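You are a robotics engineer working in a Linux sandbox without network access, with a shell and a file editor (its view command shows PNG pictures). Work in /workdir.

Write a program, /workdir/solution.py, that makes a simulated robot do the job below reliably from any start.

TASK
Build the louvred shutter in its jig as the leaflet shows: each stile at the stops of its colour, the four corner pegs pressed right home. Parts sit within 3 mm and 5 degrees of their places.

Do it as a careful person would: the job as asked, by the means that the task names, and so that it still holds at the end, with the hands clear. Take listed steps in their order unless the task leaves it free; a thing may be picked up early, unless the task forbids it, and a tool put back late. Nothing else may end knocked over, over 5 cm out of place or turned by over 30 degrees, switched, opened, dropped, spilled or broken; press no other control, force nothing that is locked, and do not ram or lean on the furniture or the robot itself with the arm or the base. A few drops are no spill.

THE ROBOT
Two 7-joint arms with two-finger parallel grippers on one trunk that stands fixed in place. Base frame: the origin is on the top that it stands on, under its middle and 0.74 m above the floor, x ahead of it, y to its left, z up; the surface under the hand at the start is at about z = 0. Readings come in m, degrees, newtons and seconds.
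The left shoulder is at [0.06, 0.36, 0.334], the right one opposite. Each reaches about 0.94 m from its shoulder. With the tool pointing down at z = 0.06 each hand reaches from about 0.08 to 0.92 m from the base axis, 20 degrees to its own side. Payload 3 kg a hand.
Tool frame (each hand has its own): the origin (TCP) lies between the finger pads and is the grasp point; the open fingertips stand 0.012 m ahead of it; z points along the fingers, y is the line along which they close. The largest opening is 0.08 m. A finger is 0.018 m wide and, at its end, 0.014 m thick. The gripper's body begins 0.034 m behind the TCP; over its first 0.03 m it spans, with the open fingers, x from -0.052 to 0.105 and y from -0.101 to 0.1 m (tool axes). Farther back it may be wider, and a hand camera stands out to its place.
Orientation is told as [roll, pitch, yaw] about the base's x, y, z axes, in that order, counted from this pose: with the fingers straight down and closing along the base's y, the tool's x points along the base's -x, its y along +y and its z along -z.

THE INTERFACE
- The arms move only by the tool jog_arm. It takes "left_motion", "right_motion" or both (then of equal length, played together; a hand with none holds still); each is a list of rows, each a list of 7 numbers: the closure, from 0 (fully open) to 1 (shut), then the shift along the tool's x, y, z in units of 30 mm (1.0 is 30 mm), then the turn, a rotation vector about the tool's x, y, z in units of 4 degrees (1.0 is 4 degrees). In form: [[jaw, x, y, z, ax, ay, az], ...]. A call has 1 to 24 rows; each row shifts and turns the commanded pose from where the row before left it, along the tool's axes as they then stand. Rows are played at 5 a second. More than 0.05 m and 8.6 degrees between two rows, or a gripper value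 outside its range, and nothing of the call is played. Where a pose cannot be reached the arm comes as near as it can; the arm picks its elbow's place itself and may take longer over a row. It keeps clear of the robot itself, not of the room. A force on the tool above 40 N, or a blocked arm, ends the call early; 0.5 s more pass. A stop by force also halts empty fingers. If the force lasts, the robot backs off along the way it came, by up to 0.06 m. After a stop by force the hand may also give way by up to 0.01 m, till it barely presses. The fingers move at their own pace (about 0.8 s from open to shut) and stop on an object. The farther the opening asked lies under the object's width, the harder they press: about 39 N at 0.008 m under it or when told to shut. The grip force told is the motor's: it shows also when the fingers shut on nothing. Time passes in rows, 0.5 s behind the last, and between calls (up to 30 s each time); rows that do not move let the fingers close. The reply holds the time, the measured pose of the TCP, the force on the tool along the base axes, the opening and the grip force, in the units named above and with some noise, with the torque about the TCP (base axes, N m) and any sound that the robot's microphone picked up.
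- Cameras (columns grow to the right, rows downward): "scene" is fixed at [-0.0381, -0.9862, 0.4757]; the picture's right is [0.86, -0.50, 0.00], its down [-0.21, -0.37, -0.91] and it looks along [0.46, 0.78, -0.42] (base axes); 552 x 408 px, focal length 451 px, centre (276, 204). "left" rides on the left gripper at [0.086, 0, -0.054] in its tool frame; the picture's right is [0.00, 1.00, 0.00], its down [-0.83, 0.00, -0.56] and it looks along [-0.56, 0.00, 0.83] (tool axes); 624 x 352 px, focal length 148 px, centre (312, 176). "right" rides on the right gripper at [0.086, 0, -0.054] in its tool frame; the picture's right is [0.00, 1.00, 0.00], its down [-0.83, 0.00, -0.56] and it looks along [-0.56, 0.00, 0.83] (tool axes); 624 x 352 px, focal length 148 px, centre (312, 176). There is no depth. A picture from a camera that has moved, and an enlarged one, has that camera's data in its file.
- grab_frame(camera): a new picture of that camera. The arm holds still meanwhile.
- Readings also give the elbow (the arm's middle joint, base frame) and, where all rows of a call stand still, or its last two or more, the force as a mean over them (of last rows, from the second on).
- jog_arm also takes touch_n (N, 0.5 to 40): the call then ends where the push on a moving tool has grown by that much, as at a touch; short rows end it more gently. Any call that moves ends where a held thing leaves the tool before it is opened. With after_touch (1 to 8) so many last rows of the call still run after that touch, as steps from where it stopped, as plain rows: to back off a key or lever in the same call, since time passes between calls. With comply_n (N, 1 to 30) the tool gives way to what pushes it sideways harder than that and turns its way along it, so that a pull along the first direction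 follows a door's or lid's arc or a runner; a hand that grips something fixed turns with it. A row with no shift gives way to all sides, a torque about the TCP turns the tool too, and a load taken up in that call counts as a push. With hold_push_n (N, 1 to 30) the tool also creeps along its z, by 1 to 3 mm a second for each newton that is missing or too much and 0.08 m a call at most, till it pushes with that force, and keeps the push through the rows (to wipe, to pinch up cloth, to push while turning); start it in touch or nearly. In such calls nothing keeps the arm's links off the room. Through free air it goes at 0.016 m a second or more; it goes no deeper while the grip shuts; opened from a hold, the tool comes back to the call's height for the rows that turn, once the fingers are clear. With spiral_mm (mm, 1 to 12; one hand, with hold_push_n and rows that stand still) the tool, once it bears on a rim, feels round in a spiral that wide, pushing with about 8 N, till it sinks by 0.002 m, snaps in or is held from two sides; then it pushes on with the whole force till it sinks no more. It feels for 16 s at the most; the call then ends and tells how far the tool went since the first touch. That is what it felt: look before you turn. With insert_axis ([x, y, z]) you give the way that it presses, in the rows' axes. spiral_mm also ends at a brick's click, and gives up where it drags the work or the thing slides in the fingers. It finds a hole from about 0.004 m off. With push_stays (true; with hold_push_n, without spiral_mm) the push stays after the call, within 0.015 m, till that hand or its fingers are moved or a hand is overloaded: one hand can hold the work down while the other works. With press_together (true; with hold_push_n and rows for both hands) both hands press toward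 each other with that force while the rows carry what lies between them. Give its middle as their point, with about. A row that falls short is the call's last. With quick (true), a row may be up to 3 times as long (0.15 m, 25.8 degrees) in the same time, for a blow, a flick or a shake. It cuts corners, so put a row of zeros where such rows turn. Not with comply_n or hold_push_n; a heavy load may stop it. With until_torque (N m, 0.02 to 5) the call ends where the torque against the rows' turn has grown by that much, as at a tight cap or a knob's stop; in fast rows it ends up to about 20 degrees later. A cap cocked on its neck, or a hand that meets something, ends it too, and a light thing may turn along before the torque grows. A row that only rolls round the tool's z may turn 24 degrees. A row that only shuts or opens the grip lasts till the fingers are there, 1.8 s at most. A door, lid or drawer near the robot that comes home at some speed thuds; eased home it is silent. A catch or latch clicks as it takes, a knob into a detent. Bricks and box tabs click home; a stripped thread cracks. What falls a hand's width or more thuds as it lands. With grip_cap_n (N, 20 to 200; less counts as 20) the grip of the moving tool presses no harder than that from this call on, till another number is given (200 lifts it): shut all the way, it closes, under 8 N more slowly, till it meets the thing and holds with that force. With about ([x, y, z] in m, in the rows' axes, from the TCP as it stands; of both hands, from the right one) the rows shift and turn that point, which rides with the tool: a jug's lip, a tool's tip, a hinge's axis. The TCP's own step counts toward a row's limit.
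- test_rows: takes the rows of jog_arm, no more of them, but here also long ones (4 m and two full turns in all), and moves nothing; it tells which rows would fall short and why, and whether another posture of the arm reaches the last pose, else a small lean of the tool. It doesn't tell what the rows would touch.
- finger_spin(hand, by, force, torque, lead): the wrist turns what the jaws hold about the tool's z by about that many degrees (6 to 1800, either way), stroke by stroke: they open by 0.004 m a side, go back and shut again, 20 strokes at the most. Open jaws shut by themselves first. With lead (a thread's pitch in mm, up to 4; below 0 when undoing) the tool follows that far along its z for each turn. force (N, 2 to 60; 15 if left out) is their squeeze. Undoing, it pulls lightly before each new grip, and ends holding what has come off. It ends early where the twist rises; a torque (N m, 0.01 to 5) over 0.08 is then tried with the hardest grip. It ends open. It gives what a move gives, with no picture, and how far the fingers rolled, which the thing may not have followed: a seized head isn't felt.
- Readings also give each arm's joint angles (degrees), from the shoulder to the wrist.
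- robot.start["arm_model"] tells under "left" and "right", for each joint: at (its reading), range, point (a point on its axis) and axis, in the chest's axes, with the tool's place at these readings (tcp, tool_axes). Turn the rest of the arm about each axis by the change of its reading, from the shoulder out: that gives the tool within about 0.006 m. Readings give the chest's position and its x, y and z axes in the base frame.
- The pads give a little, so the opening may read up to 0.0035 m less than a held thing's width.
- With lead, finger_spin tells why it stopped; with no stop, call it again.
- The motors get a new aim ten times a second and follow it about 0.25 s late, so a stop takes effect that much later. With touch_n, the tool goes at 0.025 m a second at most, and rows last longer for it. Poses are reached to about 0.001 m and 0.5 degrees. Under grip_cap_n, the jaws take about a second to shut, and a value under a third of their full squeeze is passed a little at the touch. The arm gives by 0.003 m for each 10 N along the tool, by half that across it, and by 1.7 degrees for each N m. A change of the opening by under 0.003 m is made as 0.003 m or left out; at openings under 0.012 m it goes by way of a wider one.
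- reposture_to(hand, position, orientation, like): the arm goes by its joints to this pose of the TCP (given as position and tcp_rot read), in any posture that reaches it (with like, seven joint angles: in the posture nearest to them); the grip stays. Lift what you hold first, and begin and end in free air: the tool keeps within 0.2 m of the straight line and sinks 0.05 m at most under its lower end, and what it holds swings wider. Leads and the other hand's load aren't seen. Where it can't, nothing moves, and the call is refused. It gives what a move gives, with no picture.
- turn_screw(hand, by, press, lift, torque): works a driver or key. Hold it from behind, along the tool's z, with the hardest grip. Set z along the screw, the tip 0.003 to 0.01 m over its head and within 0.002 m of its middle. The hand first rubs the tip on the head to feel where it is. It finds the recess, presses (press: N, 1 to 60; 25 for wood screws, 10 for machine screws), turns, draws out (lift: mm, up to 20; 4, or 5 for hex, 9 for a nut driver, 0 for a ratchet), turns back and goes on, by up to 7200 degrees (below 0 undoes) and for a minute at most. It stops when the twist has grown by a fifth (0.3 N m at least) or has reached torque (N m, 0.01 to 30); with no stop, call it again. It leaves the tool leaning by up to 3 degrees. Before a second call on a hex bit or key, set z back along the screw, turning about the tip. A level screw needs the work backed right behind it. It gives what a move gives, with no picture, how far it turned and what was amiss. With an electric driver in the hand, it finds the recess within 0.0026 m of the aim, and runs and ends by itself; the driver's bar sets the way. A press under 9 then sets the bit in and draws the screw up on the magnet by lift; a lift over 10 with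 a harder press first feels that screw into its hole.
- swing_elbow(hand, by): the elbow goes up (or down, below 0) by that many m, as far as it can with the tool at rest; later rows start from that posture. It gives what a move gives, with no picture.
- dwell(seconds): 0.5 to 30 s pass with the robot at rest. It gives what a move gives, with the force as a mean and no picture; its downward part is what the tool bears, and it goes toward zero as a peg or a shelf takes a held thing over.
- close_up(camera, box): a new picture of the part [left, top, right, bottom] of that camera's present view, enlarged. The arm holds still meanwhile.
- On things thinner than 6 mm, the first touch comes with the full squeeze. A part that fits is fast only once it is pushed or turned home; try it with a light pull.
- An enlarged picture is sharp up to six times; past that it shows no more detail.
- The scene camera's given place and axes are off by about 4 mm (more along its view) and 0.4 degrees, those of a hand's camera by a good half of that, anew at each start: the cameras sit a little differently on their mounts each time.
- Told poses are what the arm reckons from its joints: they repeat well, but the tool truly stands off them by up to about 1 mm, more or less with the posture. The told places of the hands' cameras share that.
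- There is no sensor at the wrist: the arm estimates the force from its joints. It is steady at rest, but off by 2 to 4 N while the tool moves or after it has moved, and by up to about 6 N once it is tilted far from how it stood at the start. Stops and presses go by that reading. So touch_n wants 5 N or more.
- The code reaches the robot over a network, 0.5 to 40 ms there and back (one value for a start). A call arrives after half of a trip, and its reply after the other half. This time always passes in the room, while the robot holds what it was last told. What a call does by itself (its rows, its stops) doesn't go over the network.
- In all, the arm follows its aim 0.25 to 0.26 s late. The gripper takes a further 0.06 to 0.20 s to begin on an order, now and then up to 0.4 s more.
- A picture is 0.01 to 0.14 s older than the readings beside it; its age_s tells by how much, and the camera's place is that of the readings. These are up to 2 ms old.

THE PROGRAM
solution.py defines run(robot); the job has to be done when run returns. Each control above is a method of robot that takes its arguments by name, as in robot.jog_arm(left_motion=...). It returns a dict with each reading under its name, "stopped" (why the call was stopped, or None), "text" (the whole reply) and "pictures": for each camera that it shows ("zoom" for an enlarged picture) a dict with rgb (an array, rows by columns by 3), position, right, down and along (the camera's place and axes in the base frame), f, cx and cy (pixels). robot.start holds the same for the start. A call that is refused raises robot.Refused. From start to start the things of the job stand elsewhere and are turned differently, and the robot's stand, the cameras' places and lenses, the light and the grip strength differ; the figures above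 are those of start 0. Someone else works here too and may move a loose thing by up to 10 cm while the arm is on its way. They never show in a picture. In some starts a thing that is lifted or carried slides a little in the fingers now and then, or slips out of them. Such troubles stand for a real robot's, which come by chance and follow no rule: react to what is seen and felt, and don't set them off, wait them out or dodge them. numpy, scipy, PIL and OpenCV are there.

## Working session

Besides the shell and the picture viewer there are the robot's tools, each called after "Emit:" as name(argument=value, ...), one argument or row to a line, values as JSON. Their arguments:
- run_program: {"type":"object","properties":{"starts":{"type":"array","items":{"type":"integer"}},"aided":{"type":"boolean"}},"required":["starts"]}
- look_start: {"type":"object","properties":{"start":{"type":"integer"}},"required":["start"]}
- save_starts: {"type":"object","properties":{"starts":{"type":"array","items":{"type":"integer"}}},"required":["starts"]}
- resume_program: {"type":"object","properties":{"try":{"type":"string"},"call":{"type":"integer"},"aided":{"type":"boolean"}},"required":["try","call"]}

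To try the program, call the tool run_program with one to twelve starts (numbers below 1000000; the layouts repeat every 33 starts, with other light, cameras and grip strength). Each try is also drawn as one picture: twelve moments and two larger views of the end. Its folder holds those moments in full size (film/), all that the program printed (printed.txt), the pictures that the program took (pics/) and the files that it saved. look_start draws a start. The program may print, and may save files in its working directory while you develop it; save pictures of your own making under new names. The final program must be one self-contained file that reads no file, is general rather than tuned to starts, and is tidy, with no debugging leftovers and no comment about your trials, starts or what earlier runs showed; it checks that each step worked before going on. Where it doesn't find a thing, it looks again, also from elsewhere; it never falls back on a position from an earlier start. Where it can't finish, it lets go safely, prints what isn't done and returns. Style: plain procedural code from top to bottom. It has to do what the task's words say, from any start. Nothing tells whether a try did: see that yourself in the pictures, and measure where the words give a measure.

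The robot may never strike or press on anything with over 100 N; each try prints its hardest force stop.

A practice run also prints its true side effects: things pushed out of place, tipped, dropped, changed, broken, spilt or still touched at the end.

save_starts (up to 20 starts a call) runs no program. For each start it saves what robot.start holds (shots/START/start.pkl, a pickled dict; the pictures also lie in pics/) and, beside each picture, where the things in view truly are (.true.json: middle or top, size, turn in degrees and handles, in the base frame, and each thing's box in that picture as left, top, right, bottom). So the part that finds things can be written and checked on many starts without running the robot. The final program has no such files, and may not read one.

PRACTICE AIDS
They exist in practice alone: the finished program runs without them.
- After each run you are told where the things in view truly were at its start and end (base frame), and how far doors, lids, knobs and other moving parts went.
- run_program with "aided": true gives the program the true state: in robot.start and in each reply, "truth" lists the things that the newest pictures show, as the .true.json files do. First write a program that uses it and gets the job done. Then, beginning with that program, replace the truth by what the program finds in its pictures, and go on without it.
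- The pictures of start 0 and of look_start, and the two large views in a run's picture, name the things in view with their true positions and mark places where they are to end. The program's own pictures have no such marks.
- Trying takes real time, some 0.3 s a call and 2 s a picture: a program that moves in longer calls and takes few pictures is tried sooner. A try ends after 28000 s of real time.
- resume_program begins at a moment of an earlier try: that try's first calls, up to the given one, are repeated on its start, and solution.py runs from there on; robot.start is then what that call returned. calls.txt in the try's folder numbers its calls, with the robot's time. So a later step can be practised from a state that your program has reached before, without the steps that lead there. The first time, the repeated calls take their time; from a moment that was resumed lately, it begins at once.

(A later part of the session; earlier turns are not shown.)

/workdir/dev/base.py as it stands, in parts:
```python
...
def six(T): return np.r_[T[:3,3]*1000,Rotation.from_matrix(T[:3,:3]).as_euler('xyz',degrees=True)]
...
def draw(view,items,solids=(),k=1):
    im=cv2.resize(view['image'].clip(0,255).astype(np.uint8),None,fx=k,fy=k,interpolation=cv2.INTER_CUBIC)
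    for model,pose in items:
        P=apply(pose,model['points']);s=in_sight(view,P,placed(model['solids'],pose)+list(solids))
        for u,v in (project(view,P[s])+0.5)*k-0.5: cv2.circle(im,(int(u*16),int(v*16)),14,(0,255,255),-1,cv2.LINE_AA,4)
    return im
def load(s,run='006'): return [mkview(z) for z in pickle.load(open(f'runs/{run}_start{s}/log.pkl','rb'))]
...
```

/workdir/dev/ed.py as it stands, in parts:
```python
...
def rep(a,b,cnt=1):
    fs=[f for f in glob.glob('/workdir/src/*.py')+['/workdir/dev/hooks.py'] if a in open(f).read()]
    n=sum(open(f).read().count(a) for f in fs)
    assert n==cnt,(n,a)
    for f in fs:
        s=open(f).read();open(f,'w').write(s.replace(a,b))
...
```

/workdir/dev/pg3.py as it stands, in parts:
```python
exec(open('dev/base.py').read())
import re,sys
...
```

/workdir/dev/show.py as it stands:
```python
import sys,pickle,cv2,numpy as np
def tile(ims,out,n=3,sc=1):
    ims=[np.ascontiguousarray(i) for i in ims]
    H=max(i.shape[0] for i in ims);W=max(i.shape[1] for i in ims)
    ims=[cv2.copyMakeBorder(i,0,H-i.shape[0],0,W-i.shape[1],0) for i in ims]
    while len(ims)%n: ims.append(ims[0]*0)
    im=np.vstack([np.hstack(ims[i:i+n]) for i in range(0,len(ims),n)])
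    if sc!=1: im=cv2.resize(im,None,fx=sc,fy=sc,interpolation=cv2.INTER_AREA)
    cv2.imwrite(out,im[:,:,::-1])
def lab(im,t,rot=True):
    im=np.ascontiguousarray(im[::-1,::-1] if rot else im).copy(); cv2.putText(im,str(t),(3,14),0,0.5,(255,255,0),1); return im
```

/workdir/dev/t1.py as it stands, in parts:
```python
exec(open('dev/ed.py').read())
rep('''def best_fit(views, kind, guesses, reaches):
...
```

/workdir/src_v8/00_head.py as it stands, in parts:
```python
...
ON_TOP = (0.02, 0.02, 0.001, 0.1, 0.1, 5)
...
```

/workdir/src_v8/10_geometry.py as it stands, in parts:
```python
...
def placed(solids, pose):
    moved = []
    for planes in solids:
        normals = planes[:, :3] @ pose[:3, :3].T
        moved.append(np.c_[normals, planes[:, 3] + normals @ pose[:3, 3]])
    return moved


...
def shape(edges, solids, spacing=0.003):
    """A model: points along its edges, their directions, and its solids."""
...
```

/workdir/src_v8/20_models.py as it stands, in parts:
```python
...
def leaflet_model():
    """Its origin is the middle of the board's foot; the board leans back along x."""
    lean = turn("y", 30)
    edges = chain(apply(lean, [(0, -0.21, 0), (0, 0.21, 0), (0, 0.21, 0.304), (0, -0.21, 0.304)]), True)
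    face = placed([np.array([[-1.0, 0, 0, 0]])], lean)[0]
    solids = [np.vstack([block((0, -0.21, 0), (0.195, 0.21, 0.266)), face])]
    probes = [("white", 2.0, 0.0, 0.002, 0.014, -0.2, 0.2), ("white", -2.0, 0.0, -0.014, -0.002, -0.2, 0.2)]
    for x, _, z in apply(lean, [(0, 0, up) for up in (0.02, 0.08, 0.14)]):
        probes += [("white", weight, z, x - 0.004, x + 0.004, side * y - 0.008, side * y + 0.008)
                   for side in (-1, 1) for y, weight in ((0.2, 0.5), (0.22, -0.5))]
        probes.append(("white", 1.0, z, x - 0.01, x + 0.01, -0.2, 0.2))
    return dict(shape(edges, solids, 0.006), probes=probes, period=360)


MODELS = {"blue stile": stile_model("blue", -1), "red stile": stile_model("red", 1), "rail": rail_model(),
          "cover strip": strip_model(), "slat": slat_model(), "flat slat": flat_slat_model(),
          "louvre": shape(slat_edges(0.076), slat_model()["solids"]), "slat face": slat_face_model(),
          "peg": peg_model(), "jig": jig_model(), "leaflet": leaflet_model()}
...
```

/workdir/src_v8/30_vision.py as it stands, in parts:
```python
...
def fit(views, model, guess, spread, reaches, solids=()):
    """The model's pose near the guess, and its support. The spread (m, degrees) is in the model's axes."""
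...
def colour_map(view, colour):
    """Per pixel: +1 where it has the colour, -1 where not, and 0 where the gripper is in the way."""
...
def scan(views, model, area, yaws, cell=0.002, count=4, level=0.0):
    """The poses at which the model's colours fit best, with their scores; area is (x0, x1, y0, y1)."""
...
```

View /workdir/v/a.png

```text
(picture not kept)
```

```bash
cd /workdir && cat src/10_geometry.py src/30_vision.py
```

```text
# ---------------------------------------------------------------- poses and solids

def shift(x=0.0, y=0.0, z=0.0):
    pose = np.eye(4)
    pose[:3, 3] = x, y, z
    return pose


def turn(axis, degrees):
    pose = np.eye(4)
    pose[:3, :3] = Rotation.from_euler(axis, degrees, degrees=True).as_matrix()
    return pose


def twist(x):
    """The pose for a shift (m) and a rotation vector (rad)."""
    pose = shift(*x[:3])
    pose[:3, :3] = cv2.Rodrigues(np.array(x[3:6], float))[0]
    return pose


def inverse(pose):
    back = np.eye(4)
    back[:3, :3] = pose[:3, :3].T
    back[:3, 3] = -pose[:3, :3].T @ pose[:3, 3]
    return back


def apply(pose, points):
    return np.asarray(points, float) @ pose[:3, :3].T + pose[:3, 3]


def difference(first, second):
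    """Shift and rotation vector, in base axes, that lead from the first pose to the second."""
    spin = Rotation.from_matrix(second[:3, :3] @ first[:3, :3].T).as_rotvec()
    return np.r_[second[:3, 3] - first[:3, 3], spin]


def nudged(pose, change):
    """The pose shifted, and turned about its own origin, in base axes."""
    moved = twist(change)
    moved[:3, 3] += pose[:3, 3]
    moved[:3, :3] = moved[:3, :3] @ pose[:3, :3]
    return moved


def apart(first, second):
    """Distance (m) and angle (degrees) between two poses."""
    change = difference(first, second)
    return np.linalg.norm(change[:3]), np.degrees(np.linalg.norm(change[3:]))


def heading(pose):
    return np.degrees(np.arctan2(pose[1, 0], pose[0, 0]))


def block(low, high, chamfer=0.0):
    """A box as half spaces (normal, offset); its top edges may be chamfered."""
    planes = [np.r_[axis, high[i]] for i, axis in enumerate(np.eye(3))]
    planes += [np.r_[-axis, -low[i]] for i, axis in enumerate(np.eye(3))]
    if chamfer:
        planes += [(planes[i] + planes[2] - [0, 0, 0, chamfer]) / np.sqrt(2) for i in (0, 1, 3, 4)]
    return np.array(planes)


def placed(solids, pose):
    moved = []
    for planes in solids:
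        normals = planes[:, :3] @ pose[:3, :3].T
        moved.append(np.c_[normals, planes[:, 3] + normals @ pose[:3, 3]])
    return moved


def hidden(points, eye, solids):
    """Which of the points have a solid between them and the eye."""
    blocked = np.zeros(len(points), bool)
    rays = eye - points
    for planes in solids:
        height = points @ planes[:, :3].T - planes[:, 3] + 0.0001
        rate = rays @ planes[:, :3].T + 1e-12
        crossing = -height / rate
        enter = np.where(rate < 0, crossing, 0.0).max(1).clip(0)
        leave = np.where(rate > 0, crossing, 1.0).min(1).clip(None, 1)
        blocked |= enter < leave
    return blocked


def clearance(points, solids):
    """Lower bound of the distance from the points to the solids; negative inside."""
    return min([(points @ p[:, :3].T - p[:, 3]).max(1).min() for p in solids], default=1.0)


def chain(points, closed=False):
    points = list(points) + (list(points[:1]) if closed else [])
    return list(zip(points[:-1], points[1:]))


def corners(low, high, z, inset=0.0):
    x0, y0, x1, y1 = low[0] + inset, low[1] + inset, high[0] - inset, high[1] - inset
    return [(x0, y0, z), (x1, y0, z), (x1, y1, z), (x0, y1, z)]


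def block_edges(low, high, chamfer=0.0):
    foot, brow = corners(low, high, low[2]), corners(low, high, high[2] - chamfer)
    edges = chain(foot, True) + chain(brow, True) + list(zip(foot, brow))
    if chamfer:
        edges += chain(corners(low, high, high[2], chamfer), True)
    return edges


def profile_edges(profile, half_width):
    """Edges of an (x, z) outline drawn out along y."""
    near, far = ([(x, side * half_width, z) for x, z in profile] for side in (-1, 1))
    return chain(near, True) + chain(far, True) + list(zip(near, far))


def ring(x, y, z, radius):
    angles = np.arange(20) * np.pi / 10
    radius /= np.cos(np.pi / 20)
    return chain([(x + radius * np.cos(a), y + radius * np.sin(a), z) for a in angles], True)


def shape(edges, solids, spacing=0.003):
    """A model: points along its edges, their directions, and its solids."""
    points, directions, numbers = [], [], []
    for number, (start, end) in enumerate(np.array(edges, float)):
        length = np.linalg.norm(end - start)
        count = max(1, int(round(length / spacing)))
        points += [start + (end - start) * (i + 0.5) / count for i in range(count)]
        directions += [(end - start) / length] * count
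        numbers += [number] * count
    return dict(points=np.array(points), directions=np.array(directions), numbers=np.array(numbers),
                hull=np.vstack([np.reshape(edges, (-1, 3))[::2], points[::4]]), solids=solids)


# ---------------------------------------------------------------- fitting models to pictures

def camera(view):
    return view["told"] @ MOUNT[view["hand"]]


def pixels(view, points):
    """Array coordinates of points that are given in the camera's frame."""
    return points[..., :2] / np.maximum(points[..., 2:], 1e-4) * view["f"] + view["centre"]


def project(view, points):
    return pixels(view, apply(inverse(camera(view)), points))


def sample(image, spots):
    spots = spots.astype(np.float32)
    return cv2.remap(image, spots[..., 0], spots[..., 1], cv2.INTER_LINEAR, borderMode=cv2.BORDER_REPLICATE)


def gripper_solids(opening, margin):
    solids = [block((-0.034, -0.105, -0.12), (0.034, 0.105, -0.036 + margin))]
    for pose in (np.eye(4), turn("z", 180)):
        inner, wide = opening / 2 - 0.0005, 0.0095 + margin
        solids += placed([block((-wide, inner, -0.011), (wide, opening / 2 + 0.015 + margin, 0.0115 + margin)),
                          block((-wide - 0.002, inner + 0.006, -0.05),
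                                (wide + 0.002, opening / 2 + 0.028 + margin, -0.008))], pose)
    return solids


def in_sight(view, points, solids, border=4):
    """Which of these points of the base frame the picture shows."""
    eye = camera(view)
    local = apply(inverse(eye), points)
    spots = pixels(view, local)
    size = np.array(view["image"].shape[1::-1])
    shown = (local[:, 2] > 0.02) & (spots > border).all(1) & (spots < size - 1 - border).all(1)
    own = placed(gripper_solids(view["opening"], 0.002), view["tool"])
    shown[shown] = ~hidden(points[shown], eye[:3, 3], list(solids) + own)
    return shown


def match_edges(view, model, pose, solids, reach):
    """For each visible edge point of the model, the colour steps near it in the picture (reach in m)."""
    if "outline" in model:
        model = model["outline"](apply(inverse(pose), camera(view)[:3, 3]))
    shown = np.flatnonzero(in_sight(view, apply(pose, model["points"]), placed(model["solids"], pose) + solids))
    if len(shown) < 3:
        return None
    relative = inverse(camera(view)) @ pose
    local = apply(relative, model["points"][shown])
    spots = pixels(view, local)
    scale = view["f"] / local[:, 2]
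    along = pixels(view, local + 1e-4 * model["directions"][shown] @ relative[:3, :3].T) - spots
    length = np.linalg.norm(along, axis=1)
    along /= length[:, None] + 1e-12
    across = along[:, ::-1] * [1, -1]

    offsets = spots[None] - spots[:, None]
    crowded = ((np.abs((offsets * across[:, None]).sum(2)) < 3.0)
               & (np.abs((offsets * along[:, None]).sum(2)) < 18 * length[:, None])
               & (np.abs(along @ along.T) > 0.97)
               & (model["numbers"][shown][None] != model["numbers"][shown][:, None])).any(1)
    span = np.clip(reach * scale, 2.5, 45)
    steps = np.arange(-np.ceil(span.max()) - 2, np.ceil(span.max()) + 3)
    line = spots[:, None] + steps[None, :, None] * across[:, None]
    profile = sum(sample(view["image"], line + k * along[:, None]) for k in (-1.2, 0, 1.2)) / 3
    slope = np.linalg.norm(profile[:, 2:] - profile[:, :-2], axis=2)
    before, here, after = slope[:, :-2], slope[:, 1:-1], slope[:, 2:]
    where = steps[2:-2] + 0.5 * (before - after) / np.minimum(before - 2 * here + after, -1e-6)
    strength = np.where((here > before) & (here >= after) & (np.abs(where) < span[:, None]), here, 0)
    best = np.argsort(-strength, axis=1)[:, :3]
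    strength, where = np.take_along_axis(strength, best, 1), np.take_along_axis(where, best, 1)
    found = (strength > EDGE_STEP) & (strength > 0.25 * strength[:, :1])
    targets = np.where(found, (spots * across).sum(1)[:, None] + where, 1e4)
    weight = np.clip(strength / 25, 0.2, 1) * np.where(crowded, 0.1, 1.0)[:, None]
    weight *= np.clip(length / (0.6e-4 * scale), 0.1, 1)[:, None]
    lengthwise = pixels(view, local + 1e-4 * relative[:3, np.argmax(model.get("size", 0))]) - spots
    crosswise = np.abs((lengthwise * across).sum(1)) > 0.4 * np.linalg.norm(lengthwise, axis=1)
    return dict(view=view, points=model["points"][shown], across=across, targets=targets, weight=weight,
                scale=scale, crosswise=crosswise)


def misfit(match, relative):
    """Signed pixel distances from the projected edge points to their candidate steps."""
    spots = pixels(match["view"], apply(relative, match["points"]))
    return (spots * match["across"]).sum(1)[:, None] - match["targets"]


def adjust(matches, relative, x, spread, width):
    """Robust least squares over x; relative(x, view) is the model's pose in that camera's frame."""
    for narrowing in (1.0, 0.7, 0.5, 0.4):
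        normal = np.diag(1 / spread ** 2)
        pull = -x / spread ** 2
        for match in matches:
            errors = misfit(match, relative(x, match["view"]))
            soft = np.maximum(narrowing * width * match["scale"], 0.7)[:, None]
            weights = match["weight"] / (1 + (errors / soft) ** 2) ** 2
            choice = weights.argmax(1)[:, None]
            error = np.take_along_axis(errors, choice, 1)[:, 0]
            weight = np.take_along_axis(weights, choice, 1)[:, 0] / EDGE_NOISE ** 2
            slopes = np.array([misfit(match, relative(x + 1e-5 * unit, match["view"]))[:, 0] - errors[:, 0]
                               for unit in np.eye(len(x))]) / 1e-5
            normal += (slopes * weight) @ slopes.T
            pull -= slopes @ (weight * error)
        x = x + np.linalg.solve(normal, pull)
    return x


def support(matches, pose):
    """The share of the visible edges that lie on a step of colour: lengthwise or crosswise, whichever is less."""
    if not matches:
        return 0.0
    hits = np.concatenate([np.abs(misfit(m, inverse(camera(m["view"])) @ pose)).min(1)
                           < np.maximum(1.2, 0.0003 * m["scale"]) for m in matches])
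    crosswise = np.concatenate([m["crosswise"] for m in matches])
    return min([hits[group].mean() for group in (crosswise, ~crosswise) if group.sum() >= 8], default=0.0)


def fit(views, model, guess, spread, reaches, solids=()):
    """The model's pose near the guess, and its support. The spread (m, degrees) is in the model's axes."""
    spread = np.maximum(np.r_[spread[:3], np.radians(spread[3:])], 1e-6)
    x, matches, hinge = np.zeros(6), [], model.get("hinge", 0.0)

    def pose(x):
        return guess @ shift(z=hinge) @ twist(x) @ shift(z=-hinge)

    for reach in reaches:
        matches = [match_edges(view, model, pose(x), list(solids), reach) for view in views]
        matches = [match for match in matches if match]
        x = adjust(matches, lambda x, view: inverse(camera(view)) @ pose(x), x, spread, reach)
    return pose(x), support(matches, pose(x))


def ramp(values, low, high):
    return np.clip((values - low) / (high - low), 0, 1)


def colour_map(view, colour):
    """Per pixel: +1 where it has the colour, -1 where not, and 0 where the gripper is in the way."""
    if colour not in view:
        red, green, blue = np.moveaxis(view["image"], 2, 0)
        total = red + green + blue + 6
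        warm, yellow = 100 * (red - green) / total, 100 * (green - blue) / total
        light = total / np.percentile(total, 45)
        glare = 3 * ramp(light, 1.15, 1.5)
        share = {"wood": ramp(warm + glare, 6.5, 8.5) * ramp(warm, 22, 16) * ramp(light, 0.85, 1.1),
                 "pale": ramp(warm, -0.5, 1.5) * ramp(warm, 8.5, 6.5) * ramp(yellow, 1.5, 3) * ramp(light, 1.25, 1.6),
                 "peg": ramp(warm, 11, 14) * ramp(warm, 31, 26) * ramp(light, 1.4, 1.1),
                 "red": ramp(warm, 22, 28),
                 "blue": ramp(yellow, -8, -14),
                 "white": ramp(np.abs(warm), 5, 3) * ramp(light, 1.15, 1.45)}[colour]
        view[colour] = np.float32((2 * share - 1) * free_sight(view))
    return view[colour]


def free_sight(view):
    if "free" not in view:
        height, width = view["image"].shape[:2]
        spots = np.stack(np.meshgrid(np.arange(1.5, width, 4), np.arange(1.5, height, 4)), -1)
        rays = np.c_[(spots.reshape(-1, 2) - view["centre"]) / view["f"], np.ones(spots.size // 2)]
        shown = in_sight(view, apply(camera(view), 0.3 * rays), [], 0).reshape(spots.shape[:2])
        view["free"] = cv2.resize(np.float32(shown), (width, height))
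    return view["free"]


def scan(views, model, area, yaws, cell=0.002, count=4, level=0.0):
    """The poses at which the model's colours fit best, with their scores; area is (x0, x1, y0, y1)."""
    found = []
    for yaw in yaws:
        frame = turn("z", yaw)
        rim = apply(inverse(frame), corners(area[::2], area[1::2], 0))[:, :2]
        margin = np.abs([probe[3:] for probe in model["probes"]]).max(0).reshape(2, 2).max(1) + 2 * cell
        origin, pad = rim.min(0), np.ceil(margin / cell).astype(int)
        size = np.ceil((rim.max(0) - origin) / cell).astype(int) + 1
        sums, score = {}, np.zeros(size[::-1], np.float32)
        for colour, weight, z, x0, x1, y0, y1 in model["probes"]:
            if (colour, z) not in sums:
                plane = frame @ shift(*(origin - pad * cell), z + level)
                sums[colour, z] = cv2.integral(plan_view(views, colour, plane, cell, size + 2 * pad), sdepth=cv2.CV_32F)
            low = np.floor(np.array([x0, y0]) / cell + 1).astype(int) + pad
            high = np.maximum(np.floor(np.array([x1, y1]) / cell + 1).astype(int) + pad, low + 1)
            for sign, column, row in ((1, *low), (1, *high), (-1, low[0], high[1]), (-1, high[0], low[1])):
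                score += sign * weight / np.prod(high - low) * sums[colour, z][row:, column:][:size[1], :size[0]]
        score /= sum(abs(probe[1]) for probe in model["probes"])
        rows, columns = np.nonzero((score >= cv2.dilate(score, np.ones((9, 9)))) & (score > 0.1))
        for i in np.argsort(-score[rows, columns])[:4 * count]:
            pose = frame @ shift(*(origin + cell * np.array([columns[i], rows[i]])), level)
            if area[0] <= pose[0, 3] <= area[1] and area[2] <= pose[1, 3] <= area[3]:
                found.append((pose, float(score[rows[i], columns[i]])))
    best = []
    for pose, score in sorted(found, key=lambda item: -item[1]):
        if len(best) < count and not any(overlaps(model, pose, other) for other, _ in best):
            best.append((pose, score))
    return best


def plan_view(views, colour, plane, cell, size):
    """The pictures' mean colour map, laid onto a level grid."""
    total, seen = 0, 0
    for view in views:
        lens = np.array([[view["f"], 0, view["centre"][0]], [0, view["f"], view["centre"][1]], [0, 0, 1]])
        mapping = lens @ (inverse(camera(view)) @ plane)[:3, [0, 1, 3]] * (cell, cell, 1)
        colours, free = (cv2.warpPerspective(layer, mapping, tuple(map(int, size)),
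                                             flags=cv2.INTER_LINEAR | cv2.WARP_INVERSE_MAP)
                         for layer in (colour_map(view, colour), free_sight(view)))
        total, seen = total + colours, seen + free
    return total / np.maximum(seen, 1)


def overlaps(model, pose, other):
    """Whether two poses of a model stand for the same thing."""
    length, width, _ = model.get("size", (0.1, 0.1, 0))
    x, y, _ = apply(inverse(other), pose[:3, 3])
    return abs(x) < length / 2 + 0.008 and abs(y) < width / 2 + 0.008
```

```bash
cd /workdir && python3 -c "
import json,glob
f=glob.glob('shots/19/**/*scene*.true.json',recursive=True)[0]
t=json.load(open(f));print([x.get('name',x) if isinstance(x,dict) else x for x in (t if isinstance(t,list) else t.get('things',t))])"
cat > dev/lf0.py <<'E'
# collect the leaflet views of all runs
exec(open('dev/base.py').read())
out={}
for d in sorted(glob.glob('runs/*/log.pkl')):
    r=d.split('/')[1]
    if r<'014': continue
    try: L=pickle.load(open(d,'rb'))
    except Exception as e: continue
    if not isinstance(L,dict) or len(L['fits'])<2 or L['fits'][1][1]!='leaflet': continue
    s=int(r.split('start')[1])
    out[s]=dict(views=[{k:v for k,v in L['views'][i].items() if k not in('parts','truth','white','free','red','blue')} for i in L['fits'][0][0]+L['fits'][1][0]],jig=L['fits'][0][-1],leaf=L['fits'][1][-1],run=r)
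pickle.dump(out,open('dev/leaf.pkl','wb'));print(len(out),sorted(out))
E
python3 dev/lf0.py
cat > dev/lf1.py <<'E'
exec(open('dev/base.py').read())
D=pickle.load(open('dev/leaf.pkl','rb'));ims=[]
for s in map(int,sys.argv[1:]):
    for v in D[s]['views']:
        v=dict(v,image=np.float32(cv2.imdecode(v['image'],1)))
        ims+=[lab(draw(v,[]),str(s)),np.repeat(((colour_map(v,'white')+1)*127).astype(np.uint8)[...,None],3,2)]
tile(ims,'v/a.png',4,0.65)
E
python3 dev/lf1.py 85 75 52 42
```

```text
['front shutter stile', 'cover strip', 'shutter rail', 'back shutter stile', 'cover strip', 'shutter rail', 'louvre slat', 'louvre slat', 'louvre slat', 'louvre slat', 'louvre slat', 'louvre slat', 'louvre slat', 'corner peg', 'corner peg', 'corner peg']
88 [5, 6, 7, 8, 9, 10, 11, 12, 13, 14, 15, 16, 17, 18, 19, 20, 21, 22, 23, 24, 25, 26, 28, 29, 30, 31, 32, 33, 34, 35, 36, 37, 38, 39, 40, 41, 42, 43, 44, 45, 46, 47, 48, 49, 50, 51, 52, 53, 54, 55, 56, 57, 58, 59, 60, 61, 62, 63, 64, 65, 66, 67, 68, 69, 70, 71, 72, 73, 74, 75, 76, 77, 78, 79, 80, 81, 82, 83, 84, 85, 86, 87, 88, 89, 90, 91, 92, 93]
```

View /workdir/v/a.png

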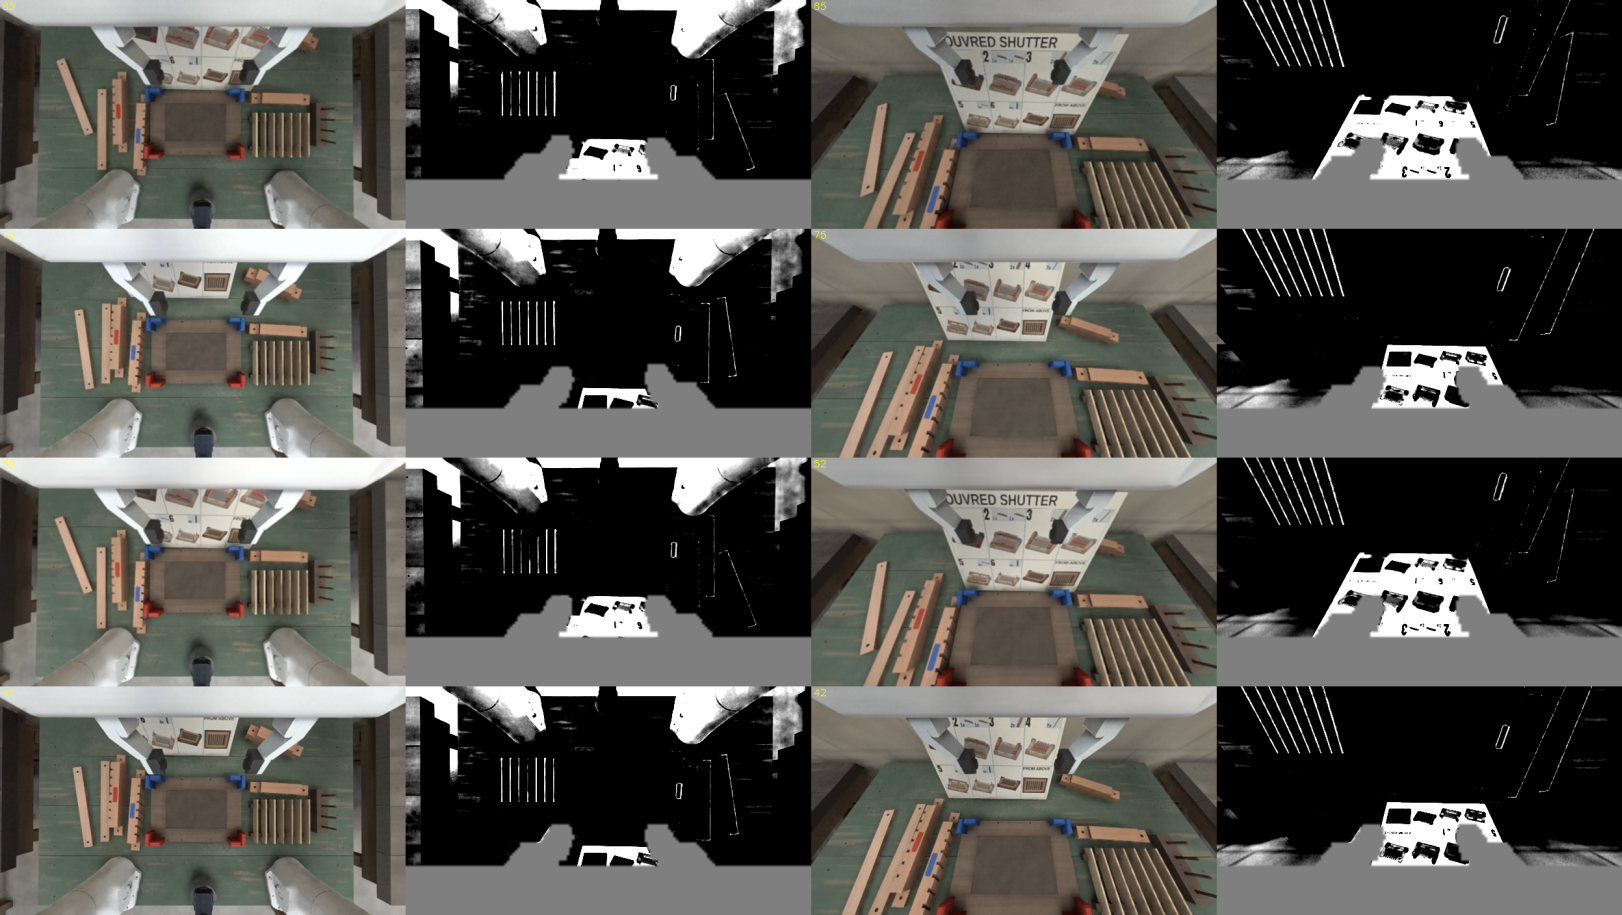

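```bash
cd /workdir && cat dev/ed.py && python3 - <<'E'
exec(open('dev/ed.py').read())
rep('''    probes = [("white", 2.0, 0.0, 0.002, 0.014, -0.2, 0.2), ("white", -2.0, 0.0, -0.014, -0.002, -0.2, 0.2)]
''','''    probes = [("white", weight, 0.0, x0, x1, -0.2, 0.2)
              for weight, x0, x1 in ((1.0, 0.002, 0.014), (-1.0, -0.014, -0.002), (-2.0, -0.08, -0.002))]
''')
rep('''    return dict(shape(edges, solids, 0.006), probes=probes, period=360)''','''    return dict(shape(edges, solids, 0.006), probes=probes, period=360)''')
E
cat > dev/lf2.py <<'E'
exec(open('dev/base.py').read())
D=pickle.load(open('dev/leaf.pkl','rb'))
m=MODELS['leaflet']
for s in sorted(D,key=lambda s:(s%33,s)):
    vs=[dict(v,image=np.float32(cv2.imdecode(v['image'],1))) for v in D[s]['views']][1:]
    sol=placed(MODELS['jig']['solids'],D[s]['jig'])
    c=scan(vs,m,(0.3,0.8,-0.4,0.4),range(-30,31,2),0.003,3)
    f=[fit(vs,m,p,ON_TOP,(0.014,0.008,0.004,0.003),sol) for p,_ in c]
    print(s%33,s,' | '.join('%.0f %.0f %.0f sc %.2f b %.2f'%(*six(p)[[0,1,5]],sc,b) for (p,b),(_,sc) in zip(f[:1],c)),' others',['%.2f/%.2f'%(sc,b) for (p,b),(_,sc) in zip(f[1:],c[1:])])
E
python3 dev/lf2.py
```

```text
import glob
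def rep(a,b,cnt=1):
    fs=[f for f in glob.glob('/workdir/src/*.py')+['/workdir/dev/hooks.py'] if a in open(f).read()]
    n=sum(open(f).read().count(a) for f in fs)
    assert n==cnt,(n,a)
    for f in fs:
        s=open(f).read();open(f,'w').write(s.replace(a,b))
def fn(name,new):
    import re
    for f in sorted(glob.glob('/workdir/src/*.py')):
        s=open(f).read();m=re.search(r'^def %s\(.*?(?=^\S|\Z)'%name,s.replace('\ndef %s('%name,'\ndef %s('%name),re.S|re.M) if ('def %s('%name) in s else None
        if m:
            i=m.start();m2=re.search(r'^\S',s[i+3:].split('\n',1)[1],re.M)
            j=len(s) if not m2 else i+3+len(s[i+3:].split('\n',1)[0])+1+m2.start()
            open(f,'w').write(s[:i]+(new.strip('\n')+'\n\n\n' if new.strip() else '')+s[j:]);return
    raise KeyError(name)
0 33 538 16 0 sc 0.77 b 0.88  others ['0.44/0.58', '0.44/0.30']
0 66 538 9 -0 sc 0.71 b 0.96  others ['0.46/0.60', '0.44/0.39']
1 34 501 -9 -1 sc 0.80 b 0.90  others ['0.49/0.34', '0.44/0.66']
1 67 503 -13 -1 sc 0.83 b 0.86  others ['0.48/0.39', '0.48/0.42']
2 35 536 14 -0 sc 0.77 b 0.89  others ['0.46/0.61', '0.43/0.32']
2 68 533 9 -1 sc 0.76 b 0.96  others ['0.46/0.61', '0.43/0.50']
3 36 562 56 0 sc 0.68 b 0.86  others ['0.42/0.45', '0.39/0.70']
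3 69 563 50 -0 sc 0.73 b 0.85  others ['0.41/0.69', '0.40/0.43']
4 37 527 -11 -5 sc 0.80 b 1.00  others ['0.46/0.34', '0.42/0.71']
4 70 528 -11 -4 sc 0.78 b 0.86  others ['0.47/0.15', '0.45/0.39']
5 5 557 82 -1 sc 0.73 b 0.85  others ['0.41/0.61', '0.39/0.63']
5 38 559 83 -1 sc 0.75 b 0.86  others ['0.42/0.50', '0.40/0.68']
5 71 556 75 -1 sc 0.74 b 1.00  others ['0.41/0.57', '0.40/0.66']
6 6 561 48 0 sc 0.74 b 1.00  others ['0.41/0.69', '0.39/0.75']
6 39 560 49 0 sc 0.76 b 1.00  others ['0.42/0.46', '0.39/0.73']
6 72 561 54 -0 sc 0.68 b 0.88  others ['0.42/0.52', '0.40/0.66']
7 7 557 57 -0 sc 0.65 b 0.99  others ['0.41/0.59', '0.41/0.50']
7 40 562 53 -0 sc 0.69 b 0.88  others ['0.42/0.68', '0.39/0.47']
7 73 560 49 0 sc 0.74 b 1.00  others ['0.40/0.65', '0.39/0.34']
8 8 557 51 -0 sc 0.71 b 0.84  others ['0.42/0.39', '0.39/0.40']
8 41 560 54 -0 sc 0.67 b 0.92  others ['0.42/0.59', '0.40/0.70']
8 74 561 48 -0 sc 0.76 b 1.00  others ['0.41/0.73', '0.40/0.41']
9 9 570 104 -1 sc 0.74 b 0.99  others ['0.41/0.81', '0.40/0.61']
9 42 568 105 -1 sc 0.70 b 0.15  others ['0.42/0.85', '0.42/0.60']
9 75 571 104 -1 sc 0.73 b 0.00  others ['0.42/0.83', '0.41/0.65']
10 10 552 -30 -1 sc 0.78 b 1.00  others ['0.43/0.73', '0.40/0.31']
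10 43 556 -33 -1 sc 0.77 b 0.85  others ['0.43/0.73', '0.40/0.45']
10 76 554 -36 -1 sc 0.75 b 0.93  others ['0.42/0.64', '0.41/0.27']
11 11 528 11 -5 sc 0.79 b 0.84  others ['0.47/0.38', '0.44/0.63']
11 44 526 7 -5 sc 0.76 b 0.93  others ['0.46/0.39', '0.45/0.69']
11 77 531 9 -5 sc 0.77 b 0.96  others ['0.46/0.72', '0.44/0.32']
12 12 562 90 1 sc 0.70 b 0.86  others ['0.43/0.78', '0.42/0.63']
12 45 561 85 1 sc 0.76 b 1.00  others ['0.41/0.79', '0.40/0.59']
12 78 558 91 0 sc 0.74 b 0.85  others ['0.43/0.69', '0.42/0.72']
13 13 562 100 -0 sc 0.75 b 1.00  others ['0.41/0.76', '0.40/0.48']
13 46 561 106 -0 sc 0.72 b 0.06  others ['0.42/0.67', '0.42/0.76']
13 79 561 102 -1 sc 0.74 b 1.00  others ['0.42/0.77', '0.41/0.72']
14 14 557 49 0 sc 0.70 b 0.85  others ['0.42/0.60', '0.39/0.75']
14 47 558 53 0 sc 0.72 b 0.85  others ['0.42/0.71', '0.40/0.75']
14 80 563 54 0 sc 0.71 b 0.86  others ['0.42/0.54', '0.40/0.74']
15 15 562 46 -0 sc 0.64 b 0.99  others ['0.43/0.60', '0.41/0.50']
15 48 559 41 -0 sc 0.76 b 1.00  others ['0.42/0.45', '0.39/0.50']
15 81 560 42 -0 sc 0.73 b 0.85  others ['0.42/0.63', '0.40/0.61']
16 16 565 49 1 sc 0.75 b 1.00  others ['0.43/0.63', '0.40/0.57']
16 49 564 52 1 sc 0.72 b 0.86  others ['0.41/0.48', '0.41/0.68']
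16 82 563 50 1 sc 0.73 b 0.86  others ['0.41/0.32', '0.41/0.44']
17 17 502 -4 -5 sc 0.74 b 0.94  others ['0.50/0.32', '0.45/0.62']
17 50 502 -5 -5 sc 0.75 b 0.84  others ['0.50/0.32', '0.44/0.67']
17 83 500 -2 -5 sc 0.77 b 0.84  others ['0.49/0.11', '0.45/0.37']
18 18 560 6 -1 sc 0.74 b 0.86  others ['0.45/0.74', '0.42/0.50']
18 51 558 10 -1 sc 0.76 b 1.00  others ['0.44/0.75', '0.44/0.46']
18 84 560 5 -1 sc 0.73 b 0.92  others ['0.44/0.75', '0.41/0.46']
19 19 476 9 -2 sc 0.69 b 0.95  others ['0.53/0.13', '0.45/0.52']
19 52 473 13 -2 sc 0.65 b 0.96  others ['0.53/0.42', '0.49/0.39']
19 85 470 7 -1 sc 0.62 b 0.95  others ['0.54/0.27', '0.50/0.39']
20 20 488 29 -4 sc 0.79 b 1.00  others ['0.48/0.28', '0.45/0.60']
20 53 491 33 -5 sc 0.78 b 0.98  others ['0.47/0.40', '0.46/0.55']
20 86 496 31 -4 sc 0.80 b 1.00  others ['0.48/0.22', '0.45/0.54']
21 21 572 53 -1 sc 0.69 b 0.85  others ['0.43/0.50', '0.39/0.79']
21 54 571 53 -1 sc 0.71 b 0.85  others ['0.41/0.59', '0.39/0.74']
21 87 568 49 -1 sc 0.74 b 1.00  others ['0.40/0.55', '0.39/0.74']
22 22 563 9 0 sc 0.75 b 0.87  others ['0.44/0.70', '0.42/0.50']
22 55 560 16 0 sc 0.75 b 1.00  others ['0.42/0.71', '0.42/0.40']
22 88 562 10 -0 sc 0.72 b 0.88  others ['0.45/0.67', '0.43/0.52']
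23 23 545 -6 6 sc 0.79 b 1.00  others ['0.44/0.48', '0.42/0.60']
23 56 543 -3 6 sc 0.78 b 1.00  others ['0.45/0.64', '0.41/0.40']
23 89 545 -7 5 sc 0.76 b 0.82  others ['0.44/0.62', '0.40/0.55']
24 24 548 1 1 sc 0.74 b 0.91  others ['0.44/0.68', '0.42/0.42']
24 57 550 5 2 sc 0.76 b 0.84  others ['0.45/0.60', '0.41/0.29']
24 90 548 -1 1 sc 0.76 b 0.85  others ['0.44/0.59', '0.42/0.54']
25 25 561 89 0 sc 0.71 b 0.85  others ['0.42/0.77', '0.41/0.60']
25 58 559 96 0 sc 0.68 b 0.98  others ['0.44/0.77', '0.41/0.57']
25 91 558 88 0 sc 0.72 b 0.85  others ['0.42/0.64', '0.40/0.81']
26 26 493 -69 3 sc 0.85 b 1.00  others ['0.50/0.45', '0.49/0.53']
26 59 497 -67 3 sc 0.86 b 1.00  others ['0.49/0.54', '0.48/0.32']
26 92 491 -65 2 sc 0.83 b 0.74  others ['0.49/0.61', '0.49/0.30']
27 60 569 86 -2 sc 0.74 b 0.86  others ['0.42/0.64', '0.42/0.67']
27 93 568 81 -2 sc 0.76 b 0.98  others ['0.41/0.67', '0.39/0.69']
28 28 565 35 2 sc 0.69 b 0.86  others ['0.42/0.66', '0.42/0.39']
28 61 563 32 1 sc 0.69 b 0.85  others ['0.42/0.62', '0.39/0.45']
29 29 538 2 -5 sc 0.76 b 0.92  others ['0.49/0.43', '0.43/0.78']
29 62 541 0 -5 sc 0.75 b 0.86  others ['0.43/0.72', '0.43/0.33']
30 30 555 49 0 sc 0.76 b 1.00  others ['0.42/0.65', '0.41/0.70']
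30 63 560 48 1 sc 0.72 b 0.86  others ['0.42/0.57', '0.40/0.71']
31 31 512 4 -8 sc 0.77 b 1.00  others ['0.50/0.19', '0.44/0.73']
31 64 508 3 -7 sc 0.77 b 1.00  others ['0.50/0.31', '0.44/0.74']
32 32 556 49 -0 sc 0.75 b 1.00  others ['0.41/0.58', '0.39/0.75']
32 65 558 57 -0 sc 0.67 b 0.99  others ['0.42/0.57', '0.41/0.74']
```

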